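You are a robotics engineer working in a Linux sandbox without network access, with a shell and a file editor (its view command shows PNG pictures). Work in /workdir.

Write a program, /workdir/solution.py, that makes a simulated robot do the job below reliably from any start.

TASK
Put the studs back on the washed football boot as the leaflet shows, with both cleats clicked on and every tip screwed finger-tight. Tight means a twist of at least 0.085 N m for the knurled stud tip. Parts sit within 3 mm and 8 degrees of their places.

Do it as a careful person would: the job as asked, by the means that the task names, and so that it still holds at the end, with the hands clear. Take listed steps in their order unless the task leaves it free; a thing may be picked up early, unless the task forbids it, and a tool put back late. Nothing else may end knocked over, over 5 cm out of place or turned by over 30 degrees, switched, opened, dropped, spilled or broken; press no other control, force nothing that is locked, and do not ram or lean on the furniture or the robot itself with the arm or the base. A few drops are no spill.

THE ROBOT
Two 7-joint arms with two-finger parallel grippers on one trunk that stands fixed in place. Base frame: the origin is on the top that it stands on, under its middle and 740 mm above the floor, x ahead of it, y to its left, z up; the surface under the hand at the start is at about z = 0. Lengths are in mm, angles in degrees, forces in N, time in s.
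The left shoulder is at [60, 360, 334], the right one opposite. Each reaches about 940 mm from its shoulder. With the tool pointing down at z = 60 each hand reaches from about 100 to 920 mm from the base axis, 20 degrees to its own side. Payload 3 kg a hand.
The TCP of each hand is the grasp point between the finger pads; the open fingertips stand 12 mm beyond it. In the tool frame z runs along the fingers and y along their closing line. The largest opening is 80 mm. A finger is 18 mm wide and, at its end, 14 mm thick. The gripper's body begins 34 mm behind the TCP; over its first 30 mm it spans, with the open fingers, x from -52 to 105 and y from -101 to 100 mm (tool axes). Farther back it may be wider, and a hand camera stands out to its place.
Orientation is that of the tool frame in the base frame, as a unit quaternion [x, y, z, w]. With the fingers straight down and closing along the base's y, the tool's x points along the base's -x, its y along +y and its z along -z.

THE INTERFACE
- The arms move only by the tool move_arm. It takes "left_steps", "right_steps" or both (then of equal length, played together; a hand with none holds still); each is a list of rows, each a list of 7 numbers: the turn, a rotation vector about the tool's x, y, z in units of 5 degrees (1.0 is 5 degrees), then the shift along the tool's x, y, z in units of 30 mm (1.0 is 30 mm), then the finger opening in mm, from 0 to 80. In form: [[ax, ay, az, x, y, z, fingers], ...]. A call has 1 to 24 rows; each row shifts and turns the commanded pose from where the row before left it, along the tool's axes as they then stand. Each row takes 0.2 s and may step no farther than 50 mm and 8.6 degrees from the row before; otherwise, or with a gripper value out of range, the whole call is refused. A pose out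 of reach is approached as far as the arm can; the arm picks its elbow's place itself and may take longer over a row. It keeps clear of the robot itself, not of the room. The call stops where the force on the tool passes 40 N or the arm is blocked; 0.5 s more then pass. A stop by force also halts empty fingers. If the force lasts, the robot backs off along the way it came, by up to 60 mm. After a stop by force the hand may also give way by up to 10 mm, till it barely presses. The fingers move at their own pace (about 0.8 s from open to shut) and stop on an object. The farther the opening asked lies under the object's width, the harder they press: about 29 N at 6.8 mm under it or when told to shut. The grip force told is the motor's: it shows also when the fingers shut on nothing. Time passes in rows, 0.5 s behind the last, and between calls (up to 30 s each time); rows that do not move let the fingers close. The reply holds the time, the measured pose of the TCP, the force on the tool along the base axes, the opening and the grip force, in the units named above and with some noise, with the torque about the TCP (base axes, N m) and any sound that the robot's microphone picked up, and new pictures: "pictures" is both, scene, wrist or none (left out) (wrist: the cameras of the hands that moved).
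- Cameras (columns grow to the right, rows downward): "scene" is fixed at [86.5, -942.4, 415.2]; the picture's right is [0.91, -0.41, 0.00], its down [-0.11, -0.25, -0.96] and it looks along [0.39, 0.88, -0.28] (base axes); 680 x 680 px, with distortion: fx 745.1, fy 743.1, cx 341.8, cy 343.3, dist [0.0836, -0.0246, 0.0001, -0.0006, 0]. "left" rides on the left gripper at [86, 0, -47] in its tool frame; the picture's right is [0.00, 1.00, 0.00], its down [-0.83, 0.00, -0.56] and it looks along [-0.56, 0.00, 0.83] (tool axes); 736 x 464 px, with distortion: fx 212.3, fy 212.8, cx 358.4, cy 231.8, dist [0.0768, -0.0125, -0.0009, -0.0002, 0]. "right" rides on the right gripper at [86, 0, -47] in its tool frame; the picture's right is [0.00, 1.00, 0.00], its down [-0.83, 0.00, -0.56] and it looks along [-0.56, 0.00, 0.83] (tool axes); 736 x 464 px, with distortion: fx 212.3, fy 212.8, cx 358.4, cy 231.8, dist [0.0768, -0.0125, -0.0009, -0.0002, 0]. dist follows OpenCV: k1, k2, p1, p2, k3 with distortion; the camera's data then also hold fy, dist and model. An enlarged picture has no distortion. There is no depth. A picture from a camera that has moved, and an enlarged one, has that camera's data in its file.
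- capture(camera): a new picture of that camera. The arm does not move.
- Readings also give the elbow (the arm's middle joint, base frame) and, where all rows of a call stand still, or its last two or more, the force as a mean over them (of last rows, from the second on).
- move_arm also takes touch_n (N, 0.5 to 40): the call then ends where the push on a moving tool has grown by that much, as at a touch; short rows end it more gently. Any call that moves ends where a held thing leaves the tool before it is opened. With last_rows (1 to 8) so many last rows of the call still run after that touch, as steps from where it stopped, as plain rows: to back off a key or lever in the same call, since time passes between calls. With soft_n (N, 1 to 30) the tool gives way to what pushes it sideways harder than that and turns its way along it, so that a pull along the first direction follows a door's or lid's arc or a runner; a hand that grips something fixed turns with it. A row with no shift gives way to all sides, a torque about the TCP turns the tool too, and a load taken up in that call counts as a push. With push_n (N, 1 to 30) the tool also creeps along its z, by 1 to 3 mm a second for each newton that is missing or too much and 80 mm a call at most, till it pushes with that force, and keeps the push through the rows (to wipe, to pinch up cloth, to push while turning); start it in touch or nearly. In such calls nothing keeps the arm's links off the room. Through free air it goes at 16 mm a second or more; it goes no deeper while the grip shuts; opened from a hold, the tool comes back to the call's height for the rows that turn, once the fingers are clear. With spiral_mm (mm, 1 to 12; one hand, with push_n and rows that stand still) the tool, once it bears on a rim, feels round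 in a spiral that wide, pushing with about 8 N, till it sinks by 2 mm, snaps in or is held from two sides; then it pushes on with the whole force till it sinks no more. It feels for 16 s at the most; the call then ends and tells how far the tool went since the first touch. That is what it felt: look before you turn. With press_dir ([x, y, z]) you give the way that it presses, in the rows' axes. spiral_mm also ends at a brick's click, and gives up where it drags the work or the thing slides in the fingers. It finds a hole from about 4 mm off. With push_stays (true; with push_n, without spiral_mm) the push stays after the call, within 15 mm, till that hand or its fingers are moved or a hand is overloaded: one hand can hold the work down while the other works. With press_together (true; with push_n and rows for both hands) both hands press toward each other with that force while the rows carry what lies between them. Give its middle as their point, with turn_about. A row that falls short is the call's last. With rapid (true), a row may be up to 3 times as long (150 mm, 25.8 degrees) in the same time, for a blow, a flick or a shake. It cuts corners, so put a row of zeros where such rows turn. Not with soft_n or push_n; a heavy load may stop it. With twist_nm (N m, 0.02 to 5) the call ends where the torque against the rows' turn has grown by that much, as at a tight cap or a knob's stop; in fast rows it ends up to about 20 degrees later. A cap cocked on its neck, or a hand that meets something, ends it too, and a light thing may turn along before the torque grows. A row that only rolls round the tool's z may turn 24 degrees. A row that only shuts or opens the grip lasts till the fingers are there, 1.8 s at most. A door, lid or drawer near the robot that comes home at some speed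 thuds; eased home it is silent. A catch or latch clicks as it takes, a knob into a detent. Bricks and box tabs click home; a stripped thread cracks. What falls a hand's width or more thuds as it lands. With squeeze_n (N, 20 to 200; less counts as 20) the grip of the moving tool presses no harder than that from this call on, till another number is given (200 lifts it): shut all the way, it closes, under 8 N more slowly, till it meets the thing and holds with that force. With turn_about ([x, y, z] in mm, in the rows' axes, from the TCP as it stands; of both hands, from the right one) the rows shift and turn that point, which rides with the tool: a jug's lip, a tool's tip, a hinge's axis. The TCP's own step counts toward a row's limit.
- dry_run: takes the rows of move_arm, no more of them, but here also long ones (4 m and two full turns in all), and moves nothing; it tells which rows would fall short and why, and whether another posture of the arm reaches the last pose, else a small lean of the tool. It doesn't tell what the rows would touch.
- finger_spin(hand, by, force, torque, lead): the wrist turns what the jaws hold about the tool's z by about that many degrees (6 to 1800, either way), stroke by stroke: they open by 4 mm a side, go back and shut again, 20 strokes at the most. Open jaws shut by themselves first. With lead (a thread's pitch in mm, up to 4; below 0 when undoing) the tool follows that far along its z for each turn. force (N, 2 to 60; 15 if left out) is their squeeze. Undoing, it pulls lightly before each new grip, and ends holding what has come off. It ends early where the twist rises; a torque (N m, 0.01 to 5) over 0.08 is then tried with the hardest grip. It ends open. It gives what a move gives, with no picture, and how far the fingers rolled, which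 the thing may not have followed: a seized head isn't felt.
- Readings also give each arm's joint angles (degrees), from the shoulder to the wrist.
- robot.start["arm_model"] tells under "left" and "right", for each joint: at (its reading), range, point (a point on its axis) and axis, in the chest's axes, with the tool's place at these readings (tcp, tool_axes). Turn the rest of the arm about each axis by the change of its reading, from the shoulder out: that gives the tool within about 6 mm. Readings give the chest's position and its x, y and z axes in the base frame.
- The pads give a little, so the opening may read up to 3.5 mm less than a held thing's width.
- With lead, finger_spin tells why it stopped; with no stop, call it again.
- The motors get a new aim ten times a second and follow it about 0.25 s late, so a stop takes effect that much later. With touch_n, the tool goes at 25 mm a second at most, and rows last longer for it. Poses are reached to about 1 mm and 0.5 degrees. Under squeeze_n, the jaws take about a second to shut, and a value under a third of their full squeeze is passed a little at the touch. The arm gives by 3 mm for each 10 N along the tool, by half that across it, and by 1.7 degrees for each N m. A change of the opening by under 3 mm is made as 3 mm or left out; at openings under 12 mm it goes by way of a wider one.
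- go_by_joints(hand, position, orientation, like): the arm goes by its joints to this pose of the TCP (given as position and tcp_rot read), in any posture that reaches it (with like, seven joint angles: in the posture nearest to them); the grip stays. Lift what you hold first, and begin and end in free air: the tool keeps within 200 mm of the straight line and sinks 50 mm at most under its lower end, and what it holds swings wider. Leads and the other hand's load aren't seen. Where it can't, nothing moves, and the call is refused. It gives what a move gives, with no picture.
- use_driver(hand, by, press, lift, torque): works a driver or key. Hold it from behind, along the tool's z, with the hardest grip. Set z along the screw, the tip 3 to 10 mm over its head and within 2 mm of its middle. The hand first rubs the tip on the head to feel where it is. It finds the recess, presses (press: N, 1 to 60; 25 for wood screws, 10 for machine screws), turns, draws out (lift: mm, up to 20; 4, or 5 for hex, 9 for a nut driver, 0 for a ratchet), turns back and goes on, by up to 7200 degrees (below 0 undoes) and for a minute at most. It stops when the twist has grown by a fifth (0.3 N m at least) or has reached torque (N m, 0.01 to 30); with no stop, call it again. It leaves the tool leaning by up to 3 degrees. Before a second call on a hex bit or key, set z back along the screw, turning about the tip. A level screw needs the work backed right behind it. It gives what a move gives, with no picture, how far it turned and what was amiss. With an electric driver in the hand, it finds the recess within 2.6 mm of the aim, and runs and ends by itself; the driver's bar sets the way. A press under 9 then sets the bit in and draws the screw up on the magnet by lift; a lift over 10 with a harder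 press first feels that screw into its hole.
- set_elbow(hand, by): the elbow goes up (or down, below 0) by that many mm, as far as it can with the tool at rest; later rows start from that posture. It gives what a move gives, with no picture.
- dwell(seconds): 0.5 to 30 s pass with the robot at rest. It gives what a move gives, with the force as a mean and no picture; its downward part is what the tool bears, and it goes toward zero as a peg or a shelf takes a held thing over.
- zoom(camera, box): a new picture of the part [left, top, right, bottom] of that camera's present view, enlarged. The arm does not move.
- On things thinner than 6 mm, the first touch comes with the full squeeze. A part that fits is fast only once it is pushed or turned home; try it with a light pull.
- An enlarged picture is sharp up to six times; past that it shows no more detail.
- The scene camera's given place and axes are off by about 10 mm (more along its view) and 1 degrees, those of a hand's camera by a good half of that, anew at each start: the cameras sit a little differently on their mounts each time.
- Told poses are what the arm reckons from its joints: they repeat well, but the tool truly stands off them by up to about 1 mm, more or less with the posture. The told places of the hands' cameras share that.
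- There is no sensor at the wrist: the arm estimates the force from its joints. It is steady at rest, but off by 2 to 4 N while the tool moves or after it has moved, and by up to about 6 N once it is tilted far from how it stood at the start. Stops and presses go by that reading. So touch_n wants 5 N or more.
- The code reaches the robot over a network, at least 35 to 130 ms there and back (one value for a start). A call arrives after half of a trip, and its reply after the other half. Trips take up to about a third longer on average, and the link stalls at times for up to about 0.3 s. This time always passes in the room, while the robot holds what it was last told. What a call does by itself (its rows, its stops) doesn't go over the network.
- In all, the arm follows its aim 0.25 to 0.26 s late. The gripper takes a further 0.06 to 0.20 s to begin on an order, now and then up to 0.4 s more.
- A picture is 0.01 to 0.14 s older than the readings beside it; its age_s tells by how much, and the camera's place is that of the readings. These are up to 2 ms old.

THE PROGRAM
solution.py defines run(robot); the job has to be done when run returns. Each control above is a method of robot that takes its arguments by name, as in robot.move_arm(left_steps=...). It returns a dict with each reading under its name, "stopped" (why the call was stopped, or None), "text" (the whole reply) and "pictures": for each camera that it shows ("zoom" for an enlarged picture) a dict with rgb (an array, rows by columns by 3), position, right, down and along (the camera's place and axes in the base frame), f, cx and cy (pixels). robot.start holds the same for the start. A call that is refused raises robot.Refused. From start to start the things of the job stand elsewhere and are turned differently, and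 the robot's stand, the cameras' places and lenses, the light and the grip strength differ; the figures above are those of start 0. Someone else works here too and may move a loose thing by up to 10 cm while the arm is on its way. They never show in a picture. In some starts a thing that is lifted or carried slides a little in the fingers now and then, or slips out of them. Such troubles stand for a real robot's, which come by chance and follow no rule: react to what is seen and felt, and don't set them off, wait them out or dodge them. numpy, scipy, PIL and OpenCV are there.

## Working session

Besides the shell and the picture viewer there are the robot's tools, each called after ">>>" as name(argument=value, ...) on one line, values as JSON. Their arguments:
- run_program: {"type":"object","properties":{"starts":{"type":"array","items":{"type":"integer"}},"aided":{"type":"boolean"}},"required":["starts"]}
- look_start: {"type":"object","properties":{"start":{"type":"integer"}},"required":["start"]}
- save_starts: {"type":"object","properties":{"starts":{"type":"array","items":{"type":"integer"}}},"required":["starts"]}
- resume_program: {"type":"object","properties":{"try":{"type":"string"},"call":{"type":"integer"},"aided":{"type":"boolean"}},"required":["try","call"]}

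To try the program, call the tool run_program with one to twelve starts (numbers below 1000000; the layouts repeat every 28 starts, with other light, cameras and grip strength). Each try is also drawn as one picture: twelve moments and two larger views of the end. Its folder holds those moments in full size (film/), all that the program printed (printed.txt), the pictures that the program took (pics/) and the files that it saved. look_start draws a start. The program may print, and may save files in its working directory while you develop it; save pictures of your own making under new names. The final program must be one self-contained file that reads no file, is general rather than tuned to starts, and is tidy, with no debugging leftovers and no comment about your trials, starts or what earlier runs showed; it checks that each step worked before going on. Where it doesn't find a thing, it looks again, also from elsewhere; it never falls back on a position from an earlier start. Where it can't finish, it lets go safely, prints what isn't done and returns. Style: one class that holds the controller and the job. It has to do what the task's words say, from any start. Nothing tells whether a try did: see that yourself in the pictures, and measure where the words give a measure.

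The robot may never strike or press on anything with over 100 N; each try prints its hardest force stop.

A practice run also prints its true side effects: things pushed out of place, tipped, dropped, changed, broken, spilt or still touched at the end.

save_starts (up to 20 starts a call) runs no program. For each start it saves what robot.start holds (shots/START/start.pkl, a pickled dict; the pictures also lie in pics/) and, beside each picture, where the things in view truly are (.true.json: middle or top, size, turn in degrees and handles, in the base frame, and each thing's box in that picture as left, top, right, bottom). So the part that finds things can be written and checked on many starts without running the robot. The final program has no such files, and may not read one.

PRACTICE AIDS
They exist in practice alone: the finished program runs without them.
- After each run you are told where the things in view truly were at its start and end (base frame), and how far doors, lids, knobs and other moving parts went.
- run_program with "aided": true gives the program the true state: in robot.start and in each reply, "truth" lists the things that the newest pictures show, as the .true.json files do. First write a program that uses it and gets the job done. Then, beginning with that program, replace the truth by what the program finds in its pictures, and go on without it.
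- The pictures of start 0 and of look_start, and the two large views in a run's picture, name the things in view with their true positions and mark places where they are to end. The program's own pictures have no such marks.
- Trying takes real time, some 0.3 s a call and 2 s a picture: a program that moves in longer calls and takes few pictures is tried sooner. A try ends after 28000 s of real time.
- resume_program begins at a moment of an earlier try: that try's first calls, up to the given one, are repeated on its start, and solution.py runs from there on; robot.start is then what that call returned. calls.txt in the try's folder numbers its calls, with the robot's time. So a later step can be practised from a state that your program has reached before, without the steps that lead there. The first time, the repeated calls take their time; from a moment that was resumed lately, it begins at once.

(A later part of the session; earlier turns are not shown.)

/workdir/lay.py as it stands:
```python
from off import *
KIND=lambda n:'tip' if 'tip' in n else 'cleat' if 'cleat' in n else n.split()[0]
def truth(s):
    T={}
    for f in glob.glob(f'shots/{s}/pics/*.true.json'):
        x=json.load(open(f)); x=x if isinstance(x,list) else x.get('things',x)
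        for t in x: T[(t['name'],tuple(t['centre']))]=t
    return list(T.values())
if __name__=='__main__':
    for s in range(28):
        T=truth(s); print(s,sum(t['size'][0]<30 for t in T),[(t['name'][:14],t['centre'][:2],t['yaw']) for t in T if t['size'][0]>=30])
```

```bash
cd /workdir && sed -n 1330,1620p job.py
```

```text
    def descend(self, hand, place, heights):
        """Lowers the tool toward a place till it touches, in steps that each trim what the joints' friction left."""
        for height in heights:
            self.glide(hand, place + height * UP, step=2, touch_n=9)
            if self.state["stopped"]:
                break

    def feel_down(self, hand, level):
        """Lowers the tool gently to a level or till it touches."""
        self.glide(hand, np.r_[self.pose(hand)[0][:2], level], step=1, touch_n=6)

    # ------------------------------------------------------------------ gripping and regripping

    def in_tool(self, part, place, axes):
        return {**part, "at": (part["at"] - place) @ axes, "axis": part["axis"] @ axes}

    def between_pads(self, part, place, axes):
        """A part in the tool frame, once the pads have centred it and turned it square."""
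        held = self.in_tool(part, place, axes)
        square = [1, 0, 1] if abs(held["axis"][1]) < 0.75 else [0, 1, 0]
        return {**held, "at": held["at"] * [1, 0, 1], "axis": self.unit(held["axis"] * square)}

    def in_room(self, held, place, axes):
        return {**held, "at": place + axes @ held["at"], "axis": axes @ held["axis"]}

    @staticmethod
    def lean_of(held):
        """The tilt of the tool at which a held part stands upright."""
        return np.degrees(np.arctan2(held["axis"][0], -held["axis"][2]))

    @staticmethod
    def pad_depth(axes, opening):
        """How far the open fingers' lowest corner lies under the TCP."""
        corners = np.array([[-9, 0, 10], [-7, 0, FINGERTIP], [7, 0, FINGERTIP], [9, 0, 10]])
        return -(corners @ axes[2]).min() + abs(axes[2, 1]) * (opening / 2 + 14)

    def grip_pose(self, part, grip):
        """The tool's pose and opening for a grip on a part's round body, and how far along the pads the body lies.

        A grip is (yaw, tilt, bank, aside, depth); the last two put the body in the pads' grooves or beside them.
        """
        shape, axes, (aside, depth) = SHAPES[part["kind"]], self.attitude(*grip[:3]), grip[3:]
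        opening = shape["width"] + 8 + 8 * abs(part["axis"][:2] @ axes[:2, 1])
        place = part["at"] + shape["grip"] * part["axis"] - aside * axes[:, 0]
        level = self.underside(part) + (1.2 if depth else shape["fingertips"]) + self.pad_depth(axes, opening)
        depth = max((place[2] - level) / axes[2, 2], depth)
        return place - depth * axes[:, 2], axes, opening, depth

    def grip_way(self, part, grip, veer=0):
        """The way in for a grip, if the hand has room and its camera sees the part on the way, else None."""
        place, axes, opening, depth = self.grip_pose(part, grip)
        way = self.way_in(place, axes, opening, part["at"], veer) if depth < 11.3 else None
        if way is None or not self.can_see(self.lens_at("left", way["places"][4], axes)["position"], part["at"], 1):
            return None
        return {**way, "part": part, "grip": np.array(grip, float), "held": self.between_pads(part, place, axes)}

    def polished(self, part, grip, rounds):
        """A grip that is changed in small random steps to be less cramped, with its cost."""
        low, high = np.array([[grip[0] - 15, -38, -20, -6, 8], [grip[0] + 15, 64, 20, 6, 10.5]])
        best = np.inf, grip
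        for step in range(rounds):
            change = self.dice.normal(0, [6, 4, 4, 1.5, 0.7]) * self.dice.uniform() * bool(step)
            grip = np.clip(best[1] + change, low, high)
            place, axes, opening, depth = self.grip_pose(part, grip)
            tall, beside = self.leeway(self.way_out(place, axes)[[0, 1, 3]], axes, opening, part["at"])
            flaws = max(depth - 11, 0) + max(0.3 - beside.min(), 0) + abs(grip[2]) / 25
            cost = self.crampedness(tall, beside) * np.exp(flaws)
            best = min(best, (cost, grip), key=itemgetter(0))
        return best

    def grips(self, part, tilts, only_roomy=False, anyhow=False):
        """Plans to grip a part: the roomy ones, by how nearly upright they hold it, and then the cramped ones.

        A lying part is taken across its axis, unless it may be taken anyhow.
        """
        if self.tilt_of(part) % 180 and not anyhow:
            heading = np.degrees(np.arctan2(*part["axis"][1::-1]))
            groups = [[(yaw, tilt, 0, np.clip(-tilt / 6, -2, 2), 9)]
                      for yaw in (heading, heading + 180) for tilt in tilts]
        else:
            groups = [[(yaw, tilt, 0, aside, 9) for yaw in range(0, 360, 8) for aside in (-5, 5)] for tilt in tilts]
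            groups = [[(yaw, 0, 0, 0, 0) for yaw in range(0, 360, 8)]] * (self.tilt_of(part) == 0) + groups
        groups.sort(key=lambda group: abs(self.lean_of({"axis": part["axis"] @ self.attitude(*group[0][:2])})))
        cramped = []
        for group in groups:
            ways = [self.grip_way(part, grip) for grip in group]
            plans = sorted(filter(None, (self.best_plan(hand, ways) for hand in self.sole)), key=COST)
            yield from (plan for plan in plans if plan["cost"] < ROOMY)
            cramped += [plan for plan in plans if plan["cost"] >= ROOMY]
        if not only_roomy:
            seeds = {}
            rated = [self.polished(part, grip, 1) for group in groups for grip in group]
            for _, grip in sorted(rated, key=itemgetter(0)):
                seeds.setdefault((grip[0] // 24, grip[1] // 16), grip)
            for seed in list(seeds.values())[:16]:
                grip = self.polished(part, seed, 200)[1]
                ways = [self.grip_way(part, grip, veer) for veer in VEERS]
                cramped += filter(None, (self.best_plan(hand, ways) for hand in self.sole))
            yield from sorted(cramped, key=COST)

    def straight_grip(self, part, hands):
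        """The best plan to grip an upright part from straight above with room to spare, or None."""
        ways = [self.grip_way(part, (yaw, 0, 0, 0, 0)) for yaw in range(0, 360, 12)] * (self.tilt_of(part) == 0)
        ways = [way for way in ways if way and way["cost"] < ROOMY]
        plan = min(filter(None, (self.best_plan(hand, ways) for hand in hands)), key=COST, default=None)
        return plan if plan and plan["cost"] < ROOMY + 1 else None

    def free_spots(self, spare):
        """Places with room to set a part down: on the table, the roomiest first, and then on the block."""
        spots = self.level_grid([400, self.boot[1], 5], (240, 480), 40).reshape(-1, 3)
        room = np.minimum.reduce([self.room_distance(spots + 90 * UP) - 25, self.room_distance(spots),
                                  1.5 * self.low_distance(spots, spare), self.base_room(spots) - 50])
        stretch = np.max([np.linalg.norm((spots - self.shoulder[hand])[:, :2], axis=1) for hand in HANDS], axis=0)
        order = np.argsort(stretch / 5 - np.minimum(room, 110))
        spots = list(spots[order][room[order] > 50][::2][:24])
        if "block" in self.boards:
            rim = np.array([[x, y, 45] for x in (-64, -25, 25, 64) for y in (-38, 0, 38) if abs(x) == 64 or y])
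            spots += [spot for spot in self.placed(rim, self.boards["block"])
                      if all(np.linalg.norm((spot - part["at"])[:2]) > 30 for part in self.loose)]
        return spots

    def releases(self, hand, held, tilts, spare, every=False):
        """Plans to set a held part down with the tool at these tilts: the best one for each spot, or every one.

        The tool stays above a floor that keeps the fingertips off the ground.
        """
        for tilt, spot in itertools.product(tilts, self.free_spots(spare)):
            ways = []
            for yaw in range(0, 360, 20):
                axes = self.attitude(yaw, tilt)
                part = self.resting(held["kind"], spot, axes @ held["axis"])
                place = part["at"] - axes @ held["at"]
                floor = self.ground(spot) + self.pad_depth(axes, 0) + 1.7
                place[2] = max(place[2], floor)
                way = self.way_in(place, axes, SHAPES[held["kind"]]["width"] + 8, spare)
                rests = min(SHAPES[held["kind"]]["tilts"], key=lambda tilt: abs(tilt - self.tilt_of(part)))
                axis = self.turn(2, np.degrees(np.arctan2(*part["axis"][1::-1]))) @ self.turn(1, rests) @ UP
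                rested = {**self.resting(held["kind"], spot, axis), "merit": SURE}
                ways.append(way and {**way, "floor": floor, "part": rested})
                if place[2] + (self.shell @ axes[2]).min() < 2.5:
                    break
            plans = (self.best_plan(hand, group) for group in (np.c_[ways] if every else [ways]))
            yield from (plan for plan in plans if plan and plan["cost"] < 6)

    def plan_standing(self, hand, held, hands, spare):
        """A plan to stand a held part up where one of the hands can grip it from straight above, or None."""
        lean = self.lean_of(held)
        key = hand, held["kind"], round(lean), round(held["at"][0]), tuple(hands)
        if key not in self.memo and abs(held["axis"][1]) < 0.5:
            slacks = np.array([0] if abs(lean) < 28 else [0, 3, 6] if held["kind"] == "tip" else [0, 9, 18, 27, 33])
            tilts = [tilt for tilt in lean - np.sign(lean) * slacks if -52 < tilt < 62]
            plans = self.releases(hand, held, tilts, spare)
            self.memo[key] = next((plan for plan in plans if self.straight_grip(plan["part"], hands)), None)
        return self.memo.get(key)

    def plan_lying(self, hand, held, spare):
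        """A plan to lay a held part down where a slanted grip can stand it up next, or None."""
        lean = self.lean_of(held)
        tilt = np.clip(lean - np.copysign(90, lean), -28, 44)
        for plan in itertools.islice(self.releases(hand, held, [tilt], spare, every=True), 80):
            if self.tilt_of(plan["part"]) > 90 or any(
                    self.plan_standing(grip["hand"], grip["held"], HANDS, spare)
                    for grip in self.grips(plan["part"], (50, 47, 44, -30), only_roomy=True)):
                return plan
        return None

    def plan_fetch(self, parts, hands):
        """The plan for a straight grip on one of the parts, else for one that leads to it, else for any, or None."""
        self.memo = {}
        for part in parts:
            plan = self.straight_grip(part, hands)
            if plan:
                return plan
        for standing, part in itertools.product((True, False), parts):
            for plan in itertools.islice(self.grips(part, TILTS), None if standing else 12):
                if (self.plan_standing(plan["hand"], plan["held"], HANDS if self.tilt_of(part) else hands, part["at"])
                        if standing else self.plan_lying(plan["hand"], plan["held"], part["at"])):
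                    return plan
                if standing and self.tilt_of(part) > 150:
                    break
        anyhow = (plan for part in parts if self.tilt_of(part) for plan in self.grips(part, TILTS, anyhow=True))
        return next(anyhow, None)

    def choose(self, kind, hands):
        """The plan for the next grip toward a part of this kind. It looks around if there is none.

        Any part that lies on the sole or in a cramped place comes first, since every stud takes more of the room.
        A part at which three tries have failed comes last.
        """
        def stubborn(part):
            return sum(np.linalg.norm(plan["places"][0] - part["at"]) < 25 for plan in self.failed) >= 3

        for _ in itertools.chain([None], self.look_around()):
            wanted = [part for part in self.loose if part["kind"] in dict(self.pending()) and part["merit"] == SURE]
            urgent = [part for part in wanted
                      if part["at"][2] > SOLE or not any(self.grips(part, TILTS, only_roomy=True))]
            kindred = [part for part in self.loose if part["kind"] == kind]
            for parts, last in ((urgent, False), (kindred, False), (kindred, True)):
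                plan = self.plan_fetch([part for part in parts if stubborn(part) == last], hands)
                if plan:
                    return plan
        self.blanks = []
        raise Trouble(f"no {NAMES[kind]} is to be found within reach")

    def pick(self, plan):
        """Grips a part after a close look. Tells the plan as it went, or None if the look showed something else."""
        hand, listed = plan["hand"], plan["part"]
        self.fingers(hand, plan["opening"])
        self.enter(plan)
        part = self.examine(hand, listed)
        if part and self.alike(part, listed):
            swing = np.angle(complex(*part["axis"][:2]) * complex(*listed["axis"][:2]).conjugate(), deg=True)
            turns = [swing] if self.tilt_of(part) % 180 else (0, -2, 2, -4, 4)
            ways = [self.grip_way(part, plan["grip"] + [turn, 0, 0, 0, 0], plan["veer"]) for turn in turns]
            plan = self.best_plan(hand, ways) or (plan if np.linalg.norm(part["at"] - listed["at"]) < 1.2 else None)
        else:
            plan = None
        if plan is None:
            self.leave(hand)
            if part is None:
                self.survey([listed["at"]])
            return None
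        self.advance(plan, 1)
        self.descend(hand, plan["places"][0], (7, 5, 3.2, 1.6, 0))
        if (abs(self.pose(hand)[0] - plan["places"][0]) > [2.5, 2.5, 1.5]).any():
            raise Trouble(f"the fingers met something beside the {NAMES[part['kind']]}")
        width = self.fingers(hand, 0)
        if width < EMPTY or self.tilt_of(part) == 0 and abs(width - SHAPES[part["kind"]]["width"] - 0.3) > 1.8:
            self.fingers(hand, plan["opening"])
            raise Trouble(f"the fingers missed the {NAMES[part['kind']]}")
        self.loose = [known for known in self.loose if known is not part]
        self.held[hand] = self.between_pads(part, *self.pose(hand))
        self.leave(hand)
        return plan

    def check_grip(self, hand):
        """Looks at the part in the fingers and notes how it sits there."""
        place, axes = self.pose(hand)
        part = self.in_room(self.held[hand], place, axes)
        jaws = place, axes, self.state[f"{hand}_width"]
        picture = self.cut_out(self.zoom(hand, part["at"], 14), part["at"], 18, 9)
        guesses = [{**part, "axis": Rotation.from_rotvec(swing * axes[:, 1], degrees=True).apply(part["axis"])}
                   for swing in (0, -10, 10, -20, 20, -35, 35)]
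        guesses = self.search(picture, guesses, 6, jaws, axes[:, :2].T * [[1], [0.15]])
        part = max((self.refine(picture, guess, (axes * [3, 0.6, 0.3]).T, axes[:, 1], jaws) for guess in guesses[:3]),
                   key=itemgetter("fit"))
        self.held[hand] = self.in_tool(part, place, axes)
        return self.held[hand]

    def put_aside(self, hand, hands):
        """Sets the held part down where it can be gripped better."""
        held = self.check_grip(hand)
        self.memo = {}
        plan = (self.plan_standing(hand, held, hands, None) or self.plan_standing(hand, held, HANDS, None)
                or self.plan_lying(hand, held, None) or next(self.releases(hand, held, [0], None), None))
        if plan is None:
            raise Trouble(f"there is no room to set the {NAMES[held['kind']]} down")
        self.enter(plan)
        self.advance(plan, 1)
        self.feel_down(hand, max(plan["places"][0][2] - 1.5, plan["floor"]))
        self.held[hand] = None
        self.fingers(hand, plan["opening"])
        self.loose.insert(0, plan["part"])
        self.leave(hand)

    def fetch(self, kind, hands):
        """Gets a part of this kind upright into one of the hands, and tells which."""
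        for _ in range(16):
            plan = self.pick(self.choose(kind, hands))
            if plan and plan["part"]["kind"] == kind and not plan["grip"][1:].any() and plan["hand"] in hands:
                return plan["hand"]
            if plan:
                self.put_aside(plan["hand"], hands)
        raise Trouble(f"no {NAMES[kind]} could be gripped upright")

    # ------------------------------------------------------------------ the work on the sole

    def plan_seat(self, hand, kind, seat):
        """The plan to come straight down on a seat with room to roll the wrist, for a tip by a long stroke, or None."""
        places = self.on_sole(hand, seat) + np.outer([12, 20, 30, 42, 58, 72], UP)
        inward = self.unit(self.placed(np.array([0, -20, 0]), self.boot) - places[0] * [1, 1, 0])
        rolls = np.arange(-10, 241, 10) if kind == "tip" else np.arange(-30, 31, 15)
        low, high = self.limits[hand][6]
        idle = self.parked(self.other(hand), places[0])
        plans = []
        for yaw in range(0, 360, 15):
            way = {"places": places, "axes": self.attitude(yaw), "room": places[:, 2] - 190, "cost": 0}
            plan = self.reach(hand, way)
            if plan is None:
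                continue
            rolled = plan["inmost"] + np.outer(rolls, np.eye(7)[6] * MIRROR[hand])
```

```bash
cd /workdir && sed -n 1620,1890p job.py; cat dbg.py; cat mk.sh
```

```text
            rolled = plan["inmost"] + np.outer(rolls, np.eye(7)[6] * MIRROR[hand])
            _, _, tcp, axes = self.links(hand, rolled)
            free = ((self.arm_clearance(hand, rolled, idle) > 5) & (self.hand_clearance(tcp + 25 * UP, axes[6], 24) > 1)
                    & (rolled[:, 6] > low + 15) & (rolled[:, 6] < high - 15))
            stroke = np.r_[-99, rolls][np.argmin(np.r_[free, False])]
            if stroke >= (60 if kind == "tip" else 30):
                awkward = (240 - stroke) / 40 if kind == "tip" else -0.5 * inward @ plan["axes"][:, 0]
                plans.append({**plan, "stroke": stroke - 10, "cost": plan["cost"] + awkward})
        return min(plans, key=COST, default=None)

    def open_bushes(self, seat):
        """The bushes without a tip, the nearest to a seat first."""
        bushes = BUSHES[np.linalg.norm(BUSHES - seat, axis=1).argsort(kind="stable")]
        return bushes[[self.done.get(tuple(bush)) != "tip" for bush in bushes]]

    def sight_bushes(self, hand, bushes):
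        """Finds the boot anew by these open bushes. Tells the picture, or None if too few of them show."""
        picture = self.zoom(hand, self.on_sole(hand, bushes), 20)
        rings = [(bush, *self.bush_ring(picture, self.on_sole(hand, bush), 9, tuple(bush) in self.done))
                 for bush in bushes]
        pairs = np.array([(self.on_sole(hand, bush), ring) for bush, ring, quality in rings if quality > 0.5])
        if len(pairs) < (len(bushes) + 1) // 2:
            return None
        expected, seen = (pairs @ [1, 1j, 0]).T
        spin = np.exp(1j * np.angle(np.vdot(expected - expected.mean(), seen) + 1))
        for sole in [self.boot, *self.sole.values()]:
            middle = (complex(*sole[:2]) - expected.mean()) * spin + seen.mean()
            sole[:3] = middle.real, middle.imag, sole[2] + np.angle(spin, deg=True)
        return picture

    def sight_seat(self, hand, seat):
        """Tells where a seat is, from a look at it or, for a peg, at the bushes around it."""
        bushes = self.open_bushes(seat)
        picture = self.sight_bushes(hand, bushes[:1 if (bushes[0] == seat).all() else 4])
        if picture is None:
            self.adrift = True
            raise Trouble("the bushes are not where they were")
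        if tuple(seat) in self.done.keys() - self.doubted and self.bare(picture, self.on_sole(hand, seat)):
            self.doubted.add(tuple(seat))
            raise Trouble(f"the {NAMES[self.done.pop(tuple(seat))]} has come off its bush")
        return self.on_sole(hand, seat)

    def bare(self, picture, bush):
        """Whether the green sole shows on both sides of a bush, where a collar would be."""
        away = np.degrees(np.arctan2(*(bush - self.viewpoint(picture)[0])[1::-1]))
        flanks = np.array([self.turn(2, away + np.r_[-120:-59:5, 60:121:5]) @ [radius, 0, TOPS["white"]]
                           for radius in (6.7, 7.3, 7.9)])
        return (self.greenness(self.sample(picture, bush + flanks)) > 0.08).mean() > 0.45

    def sunk(self, hand, seat):
        """How far the held part's foot is under the top of its seat."""
        foot = self.underside(self.in_room(self.held[hand], *self.pose(hand))) - self.sole[hand][3]
        return seat[2] + RIM * (self.held[hand]["kind"] != "cleat") - foot

    def offer(self, hand, seat):
        """Lowers the held part onto its seat till it touches.

        Unless the part has slid, the look before the grip tells best where it sits across the pads.
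        """
        plan, gripped = self.inside[hand], self.held[hand]
        kind, seen = gripped["kind"], self.check_grip(hand)
        sight = seen["at"] - self.lens[hand]["position"]
        change = seen["at"] - gripped["at"]
        slide = change - sight * change[2] / sight[2]
        if (seen["fit"] < 0.35 or min(abs(change[0]), abs(slide[0])) > (2.2 if kind == "tip" else 3.0)
                or abs(self.lean_of(seen)) > 7 or abs(self.state[f"{hand}_width"] - SHAPES[kind]["width"]) > 0.9):
            raise Trouble(f"the {NAMES[kind]} has shifted in the fingers")
        self.held[hand] = {**gripped, "at": gripped["at"] + slide * [0.25, 1, 0]}
        place = self.sight_seat(hand, seat) - plan["axes"] @ self.held[hand]["at"]
        place[2] = self.pose(hand)[0][2] + self.sunk(hand, seat)
        self.glide(hand, place + 18 * UP, plan["axes"])
        self.descend(hand, place, (13, 9, 5.5, 3))
        for _ in range(3):
            if self.sunk(hand, seat) < 0:
                self.feel_down(hand, place[2] - 10)

    def press(self, hand, force, rolls=(0,) * 6):
        """Pushes along the tool with a steady force while it rolls by these steps."""
        rows = [[0, 0, roll / 5, 0, 0, 0, self.opening[hand]] for roll in rolls]
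        self.call("move_arm", **{f"{hand}_steps": rows}, push_n=force)

    def wriggle(self, hand, seat, depth):
        """Twists the held part to and fro under a light push till it has slid so deep onto its seat."""
        for _ in range(4):
            if self.sunk(hand, seat) < depth:
                self.press(hand, 8, WRIGGLE)
        if self.sunk(hand, seat) < depth:
            raise Trouble(f"the {NAMES[self.held[hand]['kind']]} does not go onto its seat")

    def let_go(self, hand):
        """Opens the fingers around a part on the sole."""
        self.ease(hand)
        held, self.held[hand] = self.held[hand], None
        self.fingers(hand, SHAPES[held["kind"]]["width"] + 7)

    def click_on(self, hand, seat):
        """Stands the held cleat on its peg and presses it home."""
        self.snapped = False
        self.offer(hand, seat)
        self.wriggle(hand, seat, 1.8)
        self.let_go(hand)
        self.excess(hand, "cleat", seat)
        self.press_home(hand)

    def press_home(self, hand):
        """Presses on the cleat under the shut fingertips, harder each time, till it snaps."""
        for force in (10, 14, 18, 22, 26, 30, 30):
            if not self.snapped:
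                self.press(hand, force)
        self.ease(hand)
        if not self.snapped:
            raise Trouble("the cleat does not snap on")

    def slip_on(self, hand, seat):
        """Slips the held collar over its bush."""
        self.offer(hand, seat)
        self.wriggle(hand, seat, 2.8)
        self.let_go(hand)

    def roll(self, hand, angle, lead=0.0):
        """Rolls the tool about its own axis while it follows a thread of this pitch."""
        count = int(abs(angle) / 23) + 1
        row = [0, 0, angle / count / 5, 0, 0, lead * angle / count / 360 / 30, self.opening[hand]]
        if self.call("move_arm", **{f"{hand}_steps": [row] * count})["stopped"]:
            raise Trouble(f"the {hand} wrist was stopped in its turn")

    def screw_in(self, hand, seat):
        """Starts the held tip in its bush, runs it most of the way down in long strokes, and tightens it."""
        plan = self.inside[hand]
        self.offer(hand, seat)
        if self.sunk(hand, seat) < -2.2:
            raise Trouble("the tip does not reach its bush")
        self.held[hand] = None
        self.glide(hand, self.pose(hand)[0] - UP)
        strokes = int(np.ceil(900 / plan["stroke"]))
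        for stroke in range(1, strokes + 1):
            self.roll(hand, 900 / strokes, PITCH)
            level = self.on_sole(hand, seat)[2] + RIM + 19.3 - PITCH * 2.5 * stroke / strokes
            place = np.r_[self.pose(hand)[0][:2], level]
            self.fingers(hand, 19)
            self.roll(hand, -900 / strokes)
            self.settle(hand, place, plan["axes"])
            if stroke < strokes and abs(self.fingers(hand, 0) - SHAPES["tip"]["width"]) > 2:
                raise Trouble("the tip does not stand in its bush")
        self.tighten(hand)

    def tighten(self, hand):
        """Turns the tip between the fingers on till the wrist feels the twist."""
        self.opening[hand] = 21.0
        for twist in TWISTS[:1] * 4 + TWISTS[1:]:
            reply = self.call("finger_spin", hand=hand, by=400, force=60, torque=twist, lead=PITCH)
            if "rose to the torque" in (reply["stopped"] or ""):
                return
        raise Trouble("the tip does not get tight")

    def excess(self, hand, kind, seat):
        """Feels with shut fingertips how far the top of what is on a seat stands above where it should."""
        level = self.on_sole(hand, seat)[2] + TOPS[kind] + FINGERTIP
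        self.glide(hand, np.r_[self.pose(hand)[0][:2], level + 9])
        self.fingers(hand, 0)
        self.feel_down(hand, level - 4)
        return self.pose(hand)[0][2] - level

    def make_good(self, hand, kind, seat):
        """Tells whether an earlier attempt has left its part on the seat; if so, it drives the part home.

        It goes by feel; a collar stands so little over its bush that a look helps to decide.
        """
        self.fingers(hand, 0)
        self.enter(self.plan_seat(hand, kind, seat))
        if len(self.open_bushes(seat)) > 2:
            self.sight_bushes(hand, self.open_bushes(seat)[1:5])
        bare = kind in COLLARS and self.bare(self.zoom(hand, self.on_sole(hand, seat), 20), self.on_sole(hand, seat))
        excess = self.excess(hand, kind, seat)
        if excess < (-SEATED / 2 if bare else -SEATED):
            self.begun.remove((kind, *seat))
            self.leave(hand)
            self.survey([self.on_sole(hand, seat)])
            return False
        if kind == "cleat":
            self.press_home(hand)
        elif kind == "tip":
            self.glide(hand, self.pose(hand)[0] + 3 * UP)
            self.fingers(hand, 21)
            self.descend(hand, self.on_sole(hand, seat) + (RIM + 16.3 + excess) * UP, (8, 5, 2.5, 0))
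            self.tighten(hand)
        else:
            self.press(hand, 8, WRIGGLE)
        return True

    def next_step(self):
        """Puts the next part on its seat and checks that it is home."""
        kind, seat = self.pending()[0]
        plans = {hand: self.plan_seat(hand, kind, seat) for hand in self.sole}
        hands = sorted(filter(plans.get, plans), key=lambda hand: plans[hand]["cost"])
        if not hands:
            raise Trouble(f"no hand reaches the seat of the {NAMES[kind]}")
        hand = hands[0]
        if (kind, *seat) not in self.begun or not self.make_good(hand, kind, seat):
            hand = self.fetch(kind, hands)
            self.begun.add((kind, *seat))
            self.enter(self.plan_seat(hand, kind, seat))
            {"cleat": self.click_on, "tip": self.screw_in}.get(kind, self.slip_on)(hand, seat)
        if abs(self.excess(hand, kind, seat)) > SEATED:
            raise Trouble(f"the {NAMES[kind]} is not home")
        self.done[tuple(seat)], self.underway = kind, None
        self.leave(hand)

    def pending(self):
        """The leaflet's steps that are still to be done."""
        return [(kind, seat) for kind, seat in STEPS if self.done.get(tuple(seat)) not in (kind, "tip")]

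    def recover(self):
        """Gets both hands out and empty after a step that did not work, and looks for what has moved or fallen."""
        self.failed += filter(None, [self.underway])
        self.underway = None
        for hand in HANDS:
            if not self.held[hand] and not self.opening[hand] and self.state[f"{hand}_width"] > EMPTY:
                self.fingers(hand, 21)
            self.leave(hand)
        if self.adrift:
            self.find_boot_again()
        for hand in filter(self.held.get, HANDS):
            self.put_aside(hand, HANDS)
        while self.lost:
            self.survey([self.lost.pop()])

    def persist(self, step, *arguments):
        """Does a step, and tries again from free air when it does not work."""
        for tries_left in range(7, -1, -1):
            try:
                self.recover()
                return step(*arguments)
            except (Trouble, self.robot.Refused) as trouble:
                if not tries_left:
                    raise Trouble(trouble) from None
                print(f"Trying again: {trouble}")

    def withdraw(self):
        """Takes both arms clear of the work."""
        for hand in HANDS:
            self.park(hand, AFAR)

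    def run(self):
        """Does the whole job and tells what is left undone."""
        try:
            for hand in HANDS:
                self.persist(self.get_bearings, hand)
            self.persist(self.take_stock)
            while self.pending():
                self.persist(self.next_step)
        except Trouble as trouble:
            print(f"Giving up: {trouble}")
        try:
            self.persist(self.withdraw)
        except Trouble as trouble:
            print(f"The arms stay where they are: {trouble}")
        undone = ", ".join(NAMES[kind] for kind, _ in self.pending())
        print(f"Not fitted: {undone}" if undone else "All studs are on the boot.")


def run(robot):
    BootJob(robot).run()

# ---- development only ----
import pickle, time, traceback, functools
np.set_printoptions(suppress=True, precision=1, linewidth=200)
def short(v):
        if 'door' in v: return f"<{v['hand'][0]} {np.round(v.get('grip', [])).astype(int)} c{v['cost']:.1f} {short(v['part']) if 'part' in v else ''}>"
        if 'kind' in v: return f"({v['kind']} {v['at']} {np.round(v['axis'], 2).tolist() if abs(v['axis'][2]) < .9995 else ''} {v.get('fit', v.get('merit', 0)):.2f})"
        if 'clock' in v: return str(v['stopped'])
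        return str({k: short(x) for k, x in v.items()})
    if isinstance(v, (float, np.floating)): return f'{v:.1f}'
    if isinstance(v, (list, tuple)): return ' '.join(map(short, v))
    return str(v)
LOG = open('log.txt', 'w', buffering=1)
class Dev(BootJob):
    depth = 0
    def log(self, *a): print(f"{self.state['clock']:.0f}", ' ' * self.depth, *a, file=LOG)
    def call(self, control, **kw):
        j7 = self.joints(kw['hand'])[6] if 'hand' in kw else 0
        r = super().call(control, **kw); self.ncall = getattr(self, 'ncall', 0) + 1
        heard = [l for l in r['text'].split('\n') if l.startswith('heard')]
        if heard or r['stopped'] and 'as much as was asked' not in r['stopped'] or control == 'finger_spin' or 'spiral_mm' in kw:
            self.log('!', control, heard, str(r['stopped'])[:110], *([r.get('fingers rolled'), r.get('strokes'), j7, r[kw['hand'] + '_joint angles'][6]] if control == 'finger_spin' else []))
        return r
    def photograph(self, hand, box=None):
        p = super().photograph(hand, box); self.last = p; return p
    def true_near(self, hand, at):
        if 'truth' not in self.robot.start: return ''
        T = [t for t in self.robot.capture(camera=hand)['truth'] if t['size'][0] < 30]
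        if not T: return 'T none'
        t = min(T, key=lambda t: np.linalg.norm(np.array(t['centre']) - at))
        return f"T {t['name'][:5]}{np.array(t['centre']) - at}/{t['tilt']}"
    def tiles(self, spot):
        r = super().tiles(spot)
        if r and 'truth' in self.robot.start:
            self.T = getattr(self, 'T', {})
            for t in self.robot.start['truth'] + self.robot.capture(camera=r[0]['hand'])['truth']: self.T[t['name'], tuple(t['centre'])] = t
        return r
    def choose(self, kind, hands):
        if not self.done and not hasattr(self, 'first'):
            self.first = 1; pickle.dump({**self.snapshot(), 'truth': list(getattr(self, 'T', {}).values())}, open('s00.pkl', 'wb'))
        return super().choose(kind, hands)
    def keep(self, name, **kw):
        self.nkeep = getattr(self, 'nkeep', 0) + 1
        pickle.dump({**self.last, 'rgb': self.last['rgb'].astype('f2'), **kw}, open(f'k{self.nkeep:03d}_{name}.pkl', 'wb'))
    def snapshot(self):
        return {k: getattr(self, k) for k in ('opening', 'mount', 'lens', 'tint', 'sole', 'boot', 'leaflet', 'boards', 'loose', 'done', 'held', 'inside', 'blanks', 'lost', 'failed', 'begun', 'doubted')}
def traced(name, extra=None):
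    def method(self, *a, **kw):
        self.depth += 1; t0 = time.process_time()
        try: r = getattr(BootJob, name)(self, *a, **kw)
        except Exception as e:
            self.depth -= 1; self.log(name, 'RAISED', repr(e)[:150], hs(self, a, 0) if a and isinstance(a[0], str) and a[0] in HANDS else ''); raise
        self.depth -= 1; dt = time.process_time() - t0
        self.log(name, short([x for x in a if not isinstance(x, dict)])[:60].replace('\n', ''), '->', short(r), extra(self, a, r) if extra else '', f'cpu{dt:.0f}' if dt > 5 else '')
        return r
    setattr(Dev, name, method)
def hs(j, a, r):
    h = a[0]; return f"p{np.array(j.state[h + '_position'])} F{np.array(j.state[h + '_ft_force'])} w{j.state[h + '_width']} g{j.state[h + '_grasp_force']}"
def kept(name):
    def f(j, a, r):
        j.keep(name, result=r, args=a, mount=j.mount, pose=j.pose(a[0]), width=j.state[a[0] + '_width'], boards=j.boards, sole=j.sole); return f"k{j.nkeep} w{j.state[a[0] + '_width']} " + (
            j.true_near(a[0], (r or a[1])['at']) if name == 'examine' else j.true_near(a[0], j.in_room(r, *j.pose(a[0]))['at']) if name == 'check_grip' else '')
    return f
traced('get_bearings', lambda j, a, r: f"mount{np.round(j.mount[a[0]], 2).tolist()} sole{j.sole[a[0]]} leaf{j.leaflet}")
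traced('survey', lambda j, a, r: f"{short(j.boards)} " + ' '.join(f"{p['kind'][0]}{p['at'][:2].round().astype(int)}{p['merit']:.1f}" for p in j.loose))
for n in ('excess', 'make_good', 'find_boot_again', 'bare'): traced(n)
def plan_fetch(self, parts, hands):
    t0 = time.process_time(); r = BootJob.plan_fetch(self, parts, hands); dt = time.process_time() - t0
    if parts: self.log('plan_fetch', len(parts), short(r), f'cpu{dt:.0f}' if dt > 5 else '')
    return r
Dev.plan_fetch = plan_fetch
def descend(self, hand, place, heights):
    BootJob.descend(self, hand, place, heights); self.log('  descend', (self.pose(hand)[0] - place) @ self.pose(hand)[1], 'STOP' if self.state['stopped'] else '')
Dev.descend = descend
traced('put_aside', lambda j, a, r: short(j.underway) + j.true_near(a[0], j.underway['part']['at']))
for n in ('examine', 'check_grip', 'sight_seat'): traced(n, kept(n))
for n in ('offer', 'wriggle', 'click_on', 'screw_in'): traced(n, lambda j, a, r: hs(j, a, r) + (f' sunk{j.sunk(*a[:2]):.1f} held{j.held[a[0]]["at"]}' if j.held[a[0]] else ''))
def quiet(name):
    def method(self, *a, **kw):
        try: return getattr(BootJob, name)(self, *a, **kw)
        except Exception as e:
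            h = a[0]['hand'] if isinstance(a[0], dict) else a[0]
            self.log(name, 'RAISED', repr(e)[:150], hs(self, [h], 0), self.joints(h)); raise
    setattr(Dev, name, method)
for n in ('pick', 'travel', 'leave'): quiet(n)
def snap(j, a, r):
    pickle.dump(j.snapshot(), open(f"s{sum(1 + (k == 'tip') for k in j.done.values()):02d}.pkl", 'wb')); return f"DONE boot{j.boot}"
traced('next_step', snap)
def resumed(robot, run, start, snap):
    class Fake: pass
    f = Fake(); f.start = pickle.load(open(f'/workdir/shots/{start}/start.pkl', 'rb')) if start < 28 else pickle.load(open(f'/workdir/runs/{run}_start{start}/start.pkl', 'rb'))
    j = Dev(f); j.robot = robot; j.state = robot.start
    for k, v in pickle.load(open(f'/workdir/runs/{run}_start{start}/s{snap:02d}.pkl', 'rb')).items():
        if k != 'truth': setattr(j, k, v)
    j.first = 1
    return j
def run(robot):
    pickle.dump(robot.start, open('start.pkl', 'wb'))
    j = Dev(robot)
    try: j.run()
    except Exception: traceback.print_exc(limit=-3)
    print('clock', j.state['clock'], 'done', sum(1 + (k == 'tip') for k in j.done.values()))
#!/bin/bash
cat job.py dbg.py $1 > solution.py
```

```bash
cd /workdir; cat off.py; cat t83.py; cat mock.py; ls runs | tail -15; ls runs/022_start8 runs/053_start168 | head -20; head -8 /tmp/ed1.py
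```

```text
import pickle, cv2, numpy as np, importlib, glob, time
from job import *
np.set_printoptions(suppress=True, precision=2, linewidth=160)
L=lambda f:pickle.load(open(f,'rb'))
class R: Refused=KeyboardInterrupt
def mkjob(s=0):
    r=R(); r.start=L(f'/workdir/shots/{s}/start.pkl'); return BootJob(r)
def draw(pic,pix,col=(0,255,255),im=None,gain=1.5):
    if im is None: im=np.clip(pic['rgb'][...,::-1]*gain,0,255).astype('uint8').copy()
    for p in pix: cv2.circle(im,tuple(np.round(p*4).astype(int)),4,col,-1,cv2.LINE_AA,2)
    return im
def crop(im,c,h=150,size=300):
    M=np.array([[size/2/h,0,size/2-c[0]*size/2/h],[0,size/2/h,size/2-c[1]*size/2/h]]); return cv2.warpAffine(im,M,(size,size))
def sheet(ims,cols,f='v/a.png'):
    ims=list(ims)
    while len(ims)%cols: ims.append(np.zeros_like(ims[0]))
    cv2.imwrite(f,np.vstack([np.hstack(ims[i:i+cols]) for i in range(0,len(ims),cols)]))
import json, os
def loadpic(f,hand):
    d=json.load(open(f.replace('.png','.json'))); d={k:(np.array(v) if isinstance(v,list) else v) for k,v in d.items()}
    d['rgb']=cv2.imread(f)[...,::-1].astype('f4'); d['hand']=hand; return d
def load22(s,run='022'):
    d=L(f'/workdir/runs/{run}_start{s}/survey.pkl'); r=R(); r.start=d['start']; j=BootJob(r)
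    for k in ('boot','leaflet','sole','mount','tint','boards'): setattr(j,k,d[k])
    for p in d['tiles']+[c[1] for c in d['close']]: p['rgb']=p['rgb'].astype('f4')
    return j,d
import os
os.environ['OMP_NUM_THREADS']=os.environ['OPENBLAS_NUM_THREADS']='1'
from mock import *
j=Mock(25); j.loose=[]
print(j.boot,j.boards,j.leaflet)
def go(h):
    p={**j.resting('tip',np.array([107.,-203,0]),j.turn(2,h)@j.turn(1,90)@UP),'merit':2.}
    j.loose=[p]; t=time.time()
    a=list(j.grips(p,TILTS)); b=list(j.grips(p,TILTS,anyhow=True))
    return h,[(x['hand'][0],x['grip'].round().tolist(),round(x['cost'],1)) for x in a[:1]],[(x['hand'][0],x['grip'].round().tolist(),round(x['cost'],1)) for x in b[:2]],round(time.time()-t)
from multiprocessing import Pool
with Pool(2) as P:
    for r in P.map(go,range(0,360,45)): print(r)
# best unconstrained grips
p={**j.resting('tip',np.array([107.,-203,0]),j.turn(2,0)@j.turn(1,90)@UP),'merit':2.}; j.loose=[p]
res=[]
for yaw in range(0,360,20):
    for tilt in (-30,0,25,45):
        c,g=j.polished(p,np.array([yaw,tilt,0,0,9.]),250); res.append((c,g))
for c,g in sorted(res,key=lambda x:x[0])[:8]:
    pl,ax,op,d=j.grip_pose(p,g); tall,low=j.leeway(j.way_out(pl,ax),ax,op,p['at'])
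    w=j.grip_way(p,g); print(round(c,1),g.round(),round(d,1),tall[:6].round(),low[:3].round(),bool(w),j.can_see(j.lens_at('left',j.way_out(pl,ax)[4],ax)['position'],p['at'],1),[ (j.best_posture(h,pl,ax,8) or [0,None])[1] for h in HANDS],[len(j.postures(h,pl,ax)) for h in HANDS])
import sys,os
os.environ['OMP_NUM_THREADS']=os.environ['OPENBLAS_NUM_THREADS']='1'
from off import *
from lay import KIND
DB=L('db.pkl')
class Mock(BootJob):
    def __init__(s,n,verbose=False):
        r=R(); r.start=L(f'shots/{n}/start.pkl'); super().__init__(r); d=DB[n]; s.verbose=verbose
        s.state=dict(r.start); s.boot=d['boot'].copy(); s.leaflet=d['leaflet']; s.boards=dict(d['boards']); s.sole={h:np.r_[s.boot,0] for h in HANDS}
        s.world=[]; s.notes=[]; s.picks=0; s.nlegs=0
        for t in d['parts']:
            tilt=min((0,51,90,135,180),key=lambda a:abs(a-t['tilt'])); h=HEAD.get((n,tilt),t['yaw'])
            p=s.resting(KIND(t['name']),np.array(t['centre']),s.turn(2,h)@s.turn(1,tilt)@UP)
            s.world.append({**p,'merit':1.5})
        s.grip=dict.fromkeys(HANDS); s.seen=0
        for h in HANDS: s.setq(h,PARKED.copy())
    def setq(s,h,q):
        _,_,tcp,axes=s.links(h,q); s.state.update({f'{h}_joint angles':q.copy(),f'{h}_position':tcp[0],f'{h}_tcp_rot':Rotation.from_matrix(axes[6][0]).as_quat()})
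    def get_bearings(s,h): pass
    def survey(s,spots):
        s.nsurvey=getattr(s,'nsurvey',0)+1
        if s.nsurvey>6: raise RuntimeError('NOPLAN many surveys '+' '.join(f"{p['kind'][0]}{(p['at']-s.boot)[:2].round()}/{s.tilt_of(p)}" for p in s.loose))
        for spot in spots:
            if not any(s.look_down(h,np.r_[spot[:2],0],(400,440)) for h in s.handiest(np.r_[spot[:2],0])): s.notes.append('nolook')
        new=[{**s.resting(p['kind'],p['at'],UP),'merit':1.5} for p in s.world if s.boot_distance(p['at'][None]+110*UP)[0]>0 and all(np.linalg.norm(p['at']-k['at'])>12 for k in s.loose)]
        s.loose+=new
        for part in sorted(new,key=lambda p:p['at'][1]):
            if s.ground(part['at'])!=PINS[0,2]: s.inspect(part)
    def inspect(s,part):
        n=s.seen; t=time.process_time(); super().inspect(part); t=time.process_time()-t
        if s.seen==n: s.notes.append(f"unseen{(part['at']-s.boot)[:2].round().astype(int)}")
        if t>8: s.notes.append(f'I{t:.0f}s')
    def call(s,control,**kw):
        s.state['stopped']=None; s.state['text']=''
        if control=='go_by_joints': s.setq(kw['hand'],np.array(kw['like'])); s.nlegs+=1
        elif control=='finger_spin': s.state['stopped']='rose to the torque'
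        elif control=='move_arm':
            h=[h for h in HANDS if f'{h}_steps' in kw][0]; p,a=s.pose(h); poses=[]
            for row in kw[f'{h}_steps']:
                p=p+a@row[3:6]*30; a=a@Rotation.from_rotvec(np.array(row[:3])*5,degrees=True).as_matrix(); poses.append((p,a))
            if all(not any(r[:2]) and not any(r[3:5]) and r[2] for r in kw[f'{h}_steps']):
                q=s.joints(h); q[6]+=MIRROR[h][6]*5*sum(r[2] for r in kw[f'{h}_steps']); s.setq(h,q)
            else:
                c=s.follow(h,s.joints(h),poses)
                if len(c)<=len(poses):
                    o=s.postures(h,p,a,0)
                    if not len(o): raise RuntimeError('unreachable')
                    q=o[np.linalg.norm(o-s.joints(h),axis=1).argmin()]
                    if abs(q-s.joints(h)).max()>45: s.notes.append(f'jump{abs(q-s.joints(h)).max():.0f}')
                    s.setq(h,q)
                else: s.setq(h,c[-1])
            if row[6]==0 and s.grip[h] is None:
                near=[w for w in s.world if np.linalg.norm(w['at']-p)<20]
                if near: s.world=[w for w in s.world if w is not near[0]]; s.grip[h]=s.in_tool(near[0],p,a); s.picks+=1
            if row[6]>0 and s.grip[h] is not None:
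                w=s.in_room(s.grip[h],p,a); s.grip[h]=None
                if w['at'][2]<100:
                    rests=min(SHAPES[w['kind']]['tilts'],key=lambda t:abs(t-s.tilt_of(w)))
                    s.world.append(s.resting(w['kind'],w['at'],s.turn(2,np.degrees(np.arctan2(*w['axis'][1::-1])))@s.turn(1,rests)@UP))
            s.state[f'{h}_width']=row[6] or (SHAPES[s.grip[h]['kind']]['width'] if s.grip[h] else 12.6)
        return s.state
    def examine(s,h,part):
        s.loose=[k for k in s.loose if k is not part]; s.seen+=1
        w=[w for w in s.world if np.linalg.norm(w['at']-part['at'])<12]
        if w: s.loose=[k for k in s.loose if np.linalg.norm(k['at']-w[0]['at'])>11]+[{**w[0],'merit':2.}]; return s.loose[-1]
    def check_grip(s,h): s.held[h]={**s.grip[h],'fit':.6}; return s.held[h]
    def sight_seat(s,h,seat): return s.on_sole(h,seat)
    def wriggle(s,*a): pass
    def make_good(s,*a): return False
    def press(s,*a): s.snapped=True
    def excess(s,*a): return 0
    def pick(s,plan):
        p=plan['part']
        if plan['grip'][1:].any(): s.notes.append(f"{p['kind'][0]}{(p['at']-s.boot)[:2].round().astype(int)}{'/%d'%s.tilt_of(p) if s.tilt_of(p) else ''}:{plan['hand'][0]}{plan['grip'][1]:.0f}{'b%d'%plan['grip'][2] if plan['grip'][2] else ''}{'c%.0f'%plan['cost'] if plan['cost']>ROOMY else ''}")
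        return super().pick(plan)
    def route(s,h,goal):
        t=time.process_time(); r=super().route(h,goal); t=time.process_time()-t
        if t>3 or len(r)>3: s.notes.append(f'R{len(r)}/{t:.0f}s')
        return r
    def screw_in(s,h,seat):
        if s.inside[h]['stroke']<200: s.notes.append(f"stroke{s.inside[h]['stroke']}")
        return super().screw_in(h,seat)
HEAD={(8,90):-172,(20,90):-87,(24,90):176,(11,90):102,(5,90):173,(26,90):77,(20,135):65}
def test(n):
    j=Mock(n); t=time.process_time(); bad=[]
    import signal,traceback
    def alarm(sig,fr): raise RuntimeError('NOPLAN TIMEOUT '+'>'.join(f.name for f in traceback.extract_stack(fr) if f.filename.endswith('job.py')))
    signal.signal(signal.SIGALRM,alarm); signal.alarm(int(os.environ.get('LIM',150)))
    j.persist(j.take_stock); j.notes.append(f'stock{time.process_time()-t:.0f}s/{j.nlegs}legs/{len(j.loose)}')
    while j.pending():
        kind,seat=j.pending()[0]
        try: j.persist(j.next_step)
        except Exception as e:
            j.done[tuple(seat)]=kind
            bad.append(f'{kind}{seat[:2]}: {e}')
            if 'NOPLAN' in str(e) and kind=='tip': break
            for h in HANDS: j.held[h]=j.grip[h]=j.inside[h]=None; j.setq(h,PARKED)
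    signal.alarm(0)
    return f"{n} cpu{time.process_time()-t:.0f} picks{j.picks} "+' '.join(j.notes)+(' BAD '+' | '.join(bad) if bad else '')
if __name__=='__main__':
    from multiprocessing import Pool
    with Pool(2) as p:
        for r in p.imap_unordered(test,[int(a) for a in sys.argv[1:]] or range(28)): print(r,flush=True)
053_start184
053_start188
053_start190
054_start197
054_start198
054_start203
054_start205
054_start206
054_start209
054_start210
054_start214
054_start219
054_start221
054_start222
054_start223
runs/022_start8:
calls.txt
film.png
printed.txt
solution.py

runs/053_start168:
calls.txt
film.png
k001_examine.pkl
k002_examine.pkl
k003_examine.pkl
k004_examine.pkl
k005_examine.pkl
k006_examine.pkl
k007_examine.pkl
k008_examine.pkl
k009_examine.pkl
k010_examine.pkl
k011_examine.pkl
import re
s=open('job.py').read()
def rep(a,b,n=1):
    global s
    assert s.count(a)==n,(s.count(a),a)
    s=s.replace(a,b)
def between(a,b,new):
    global s
```

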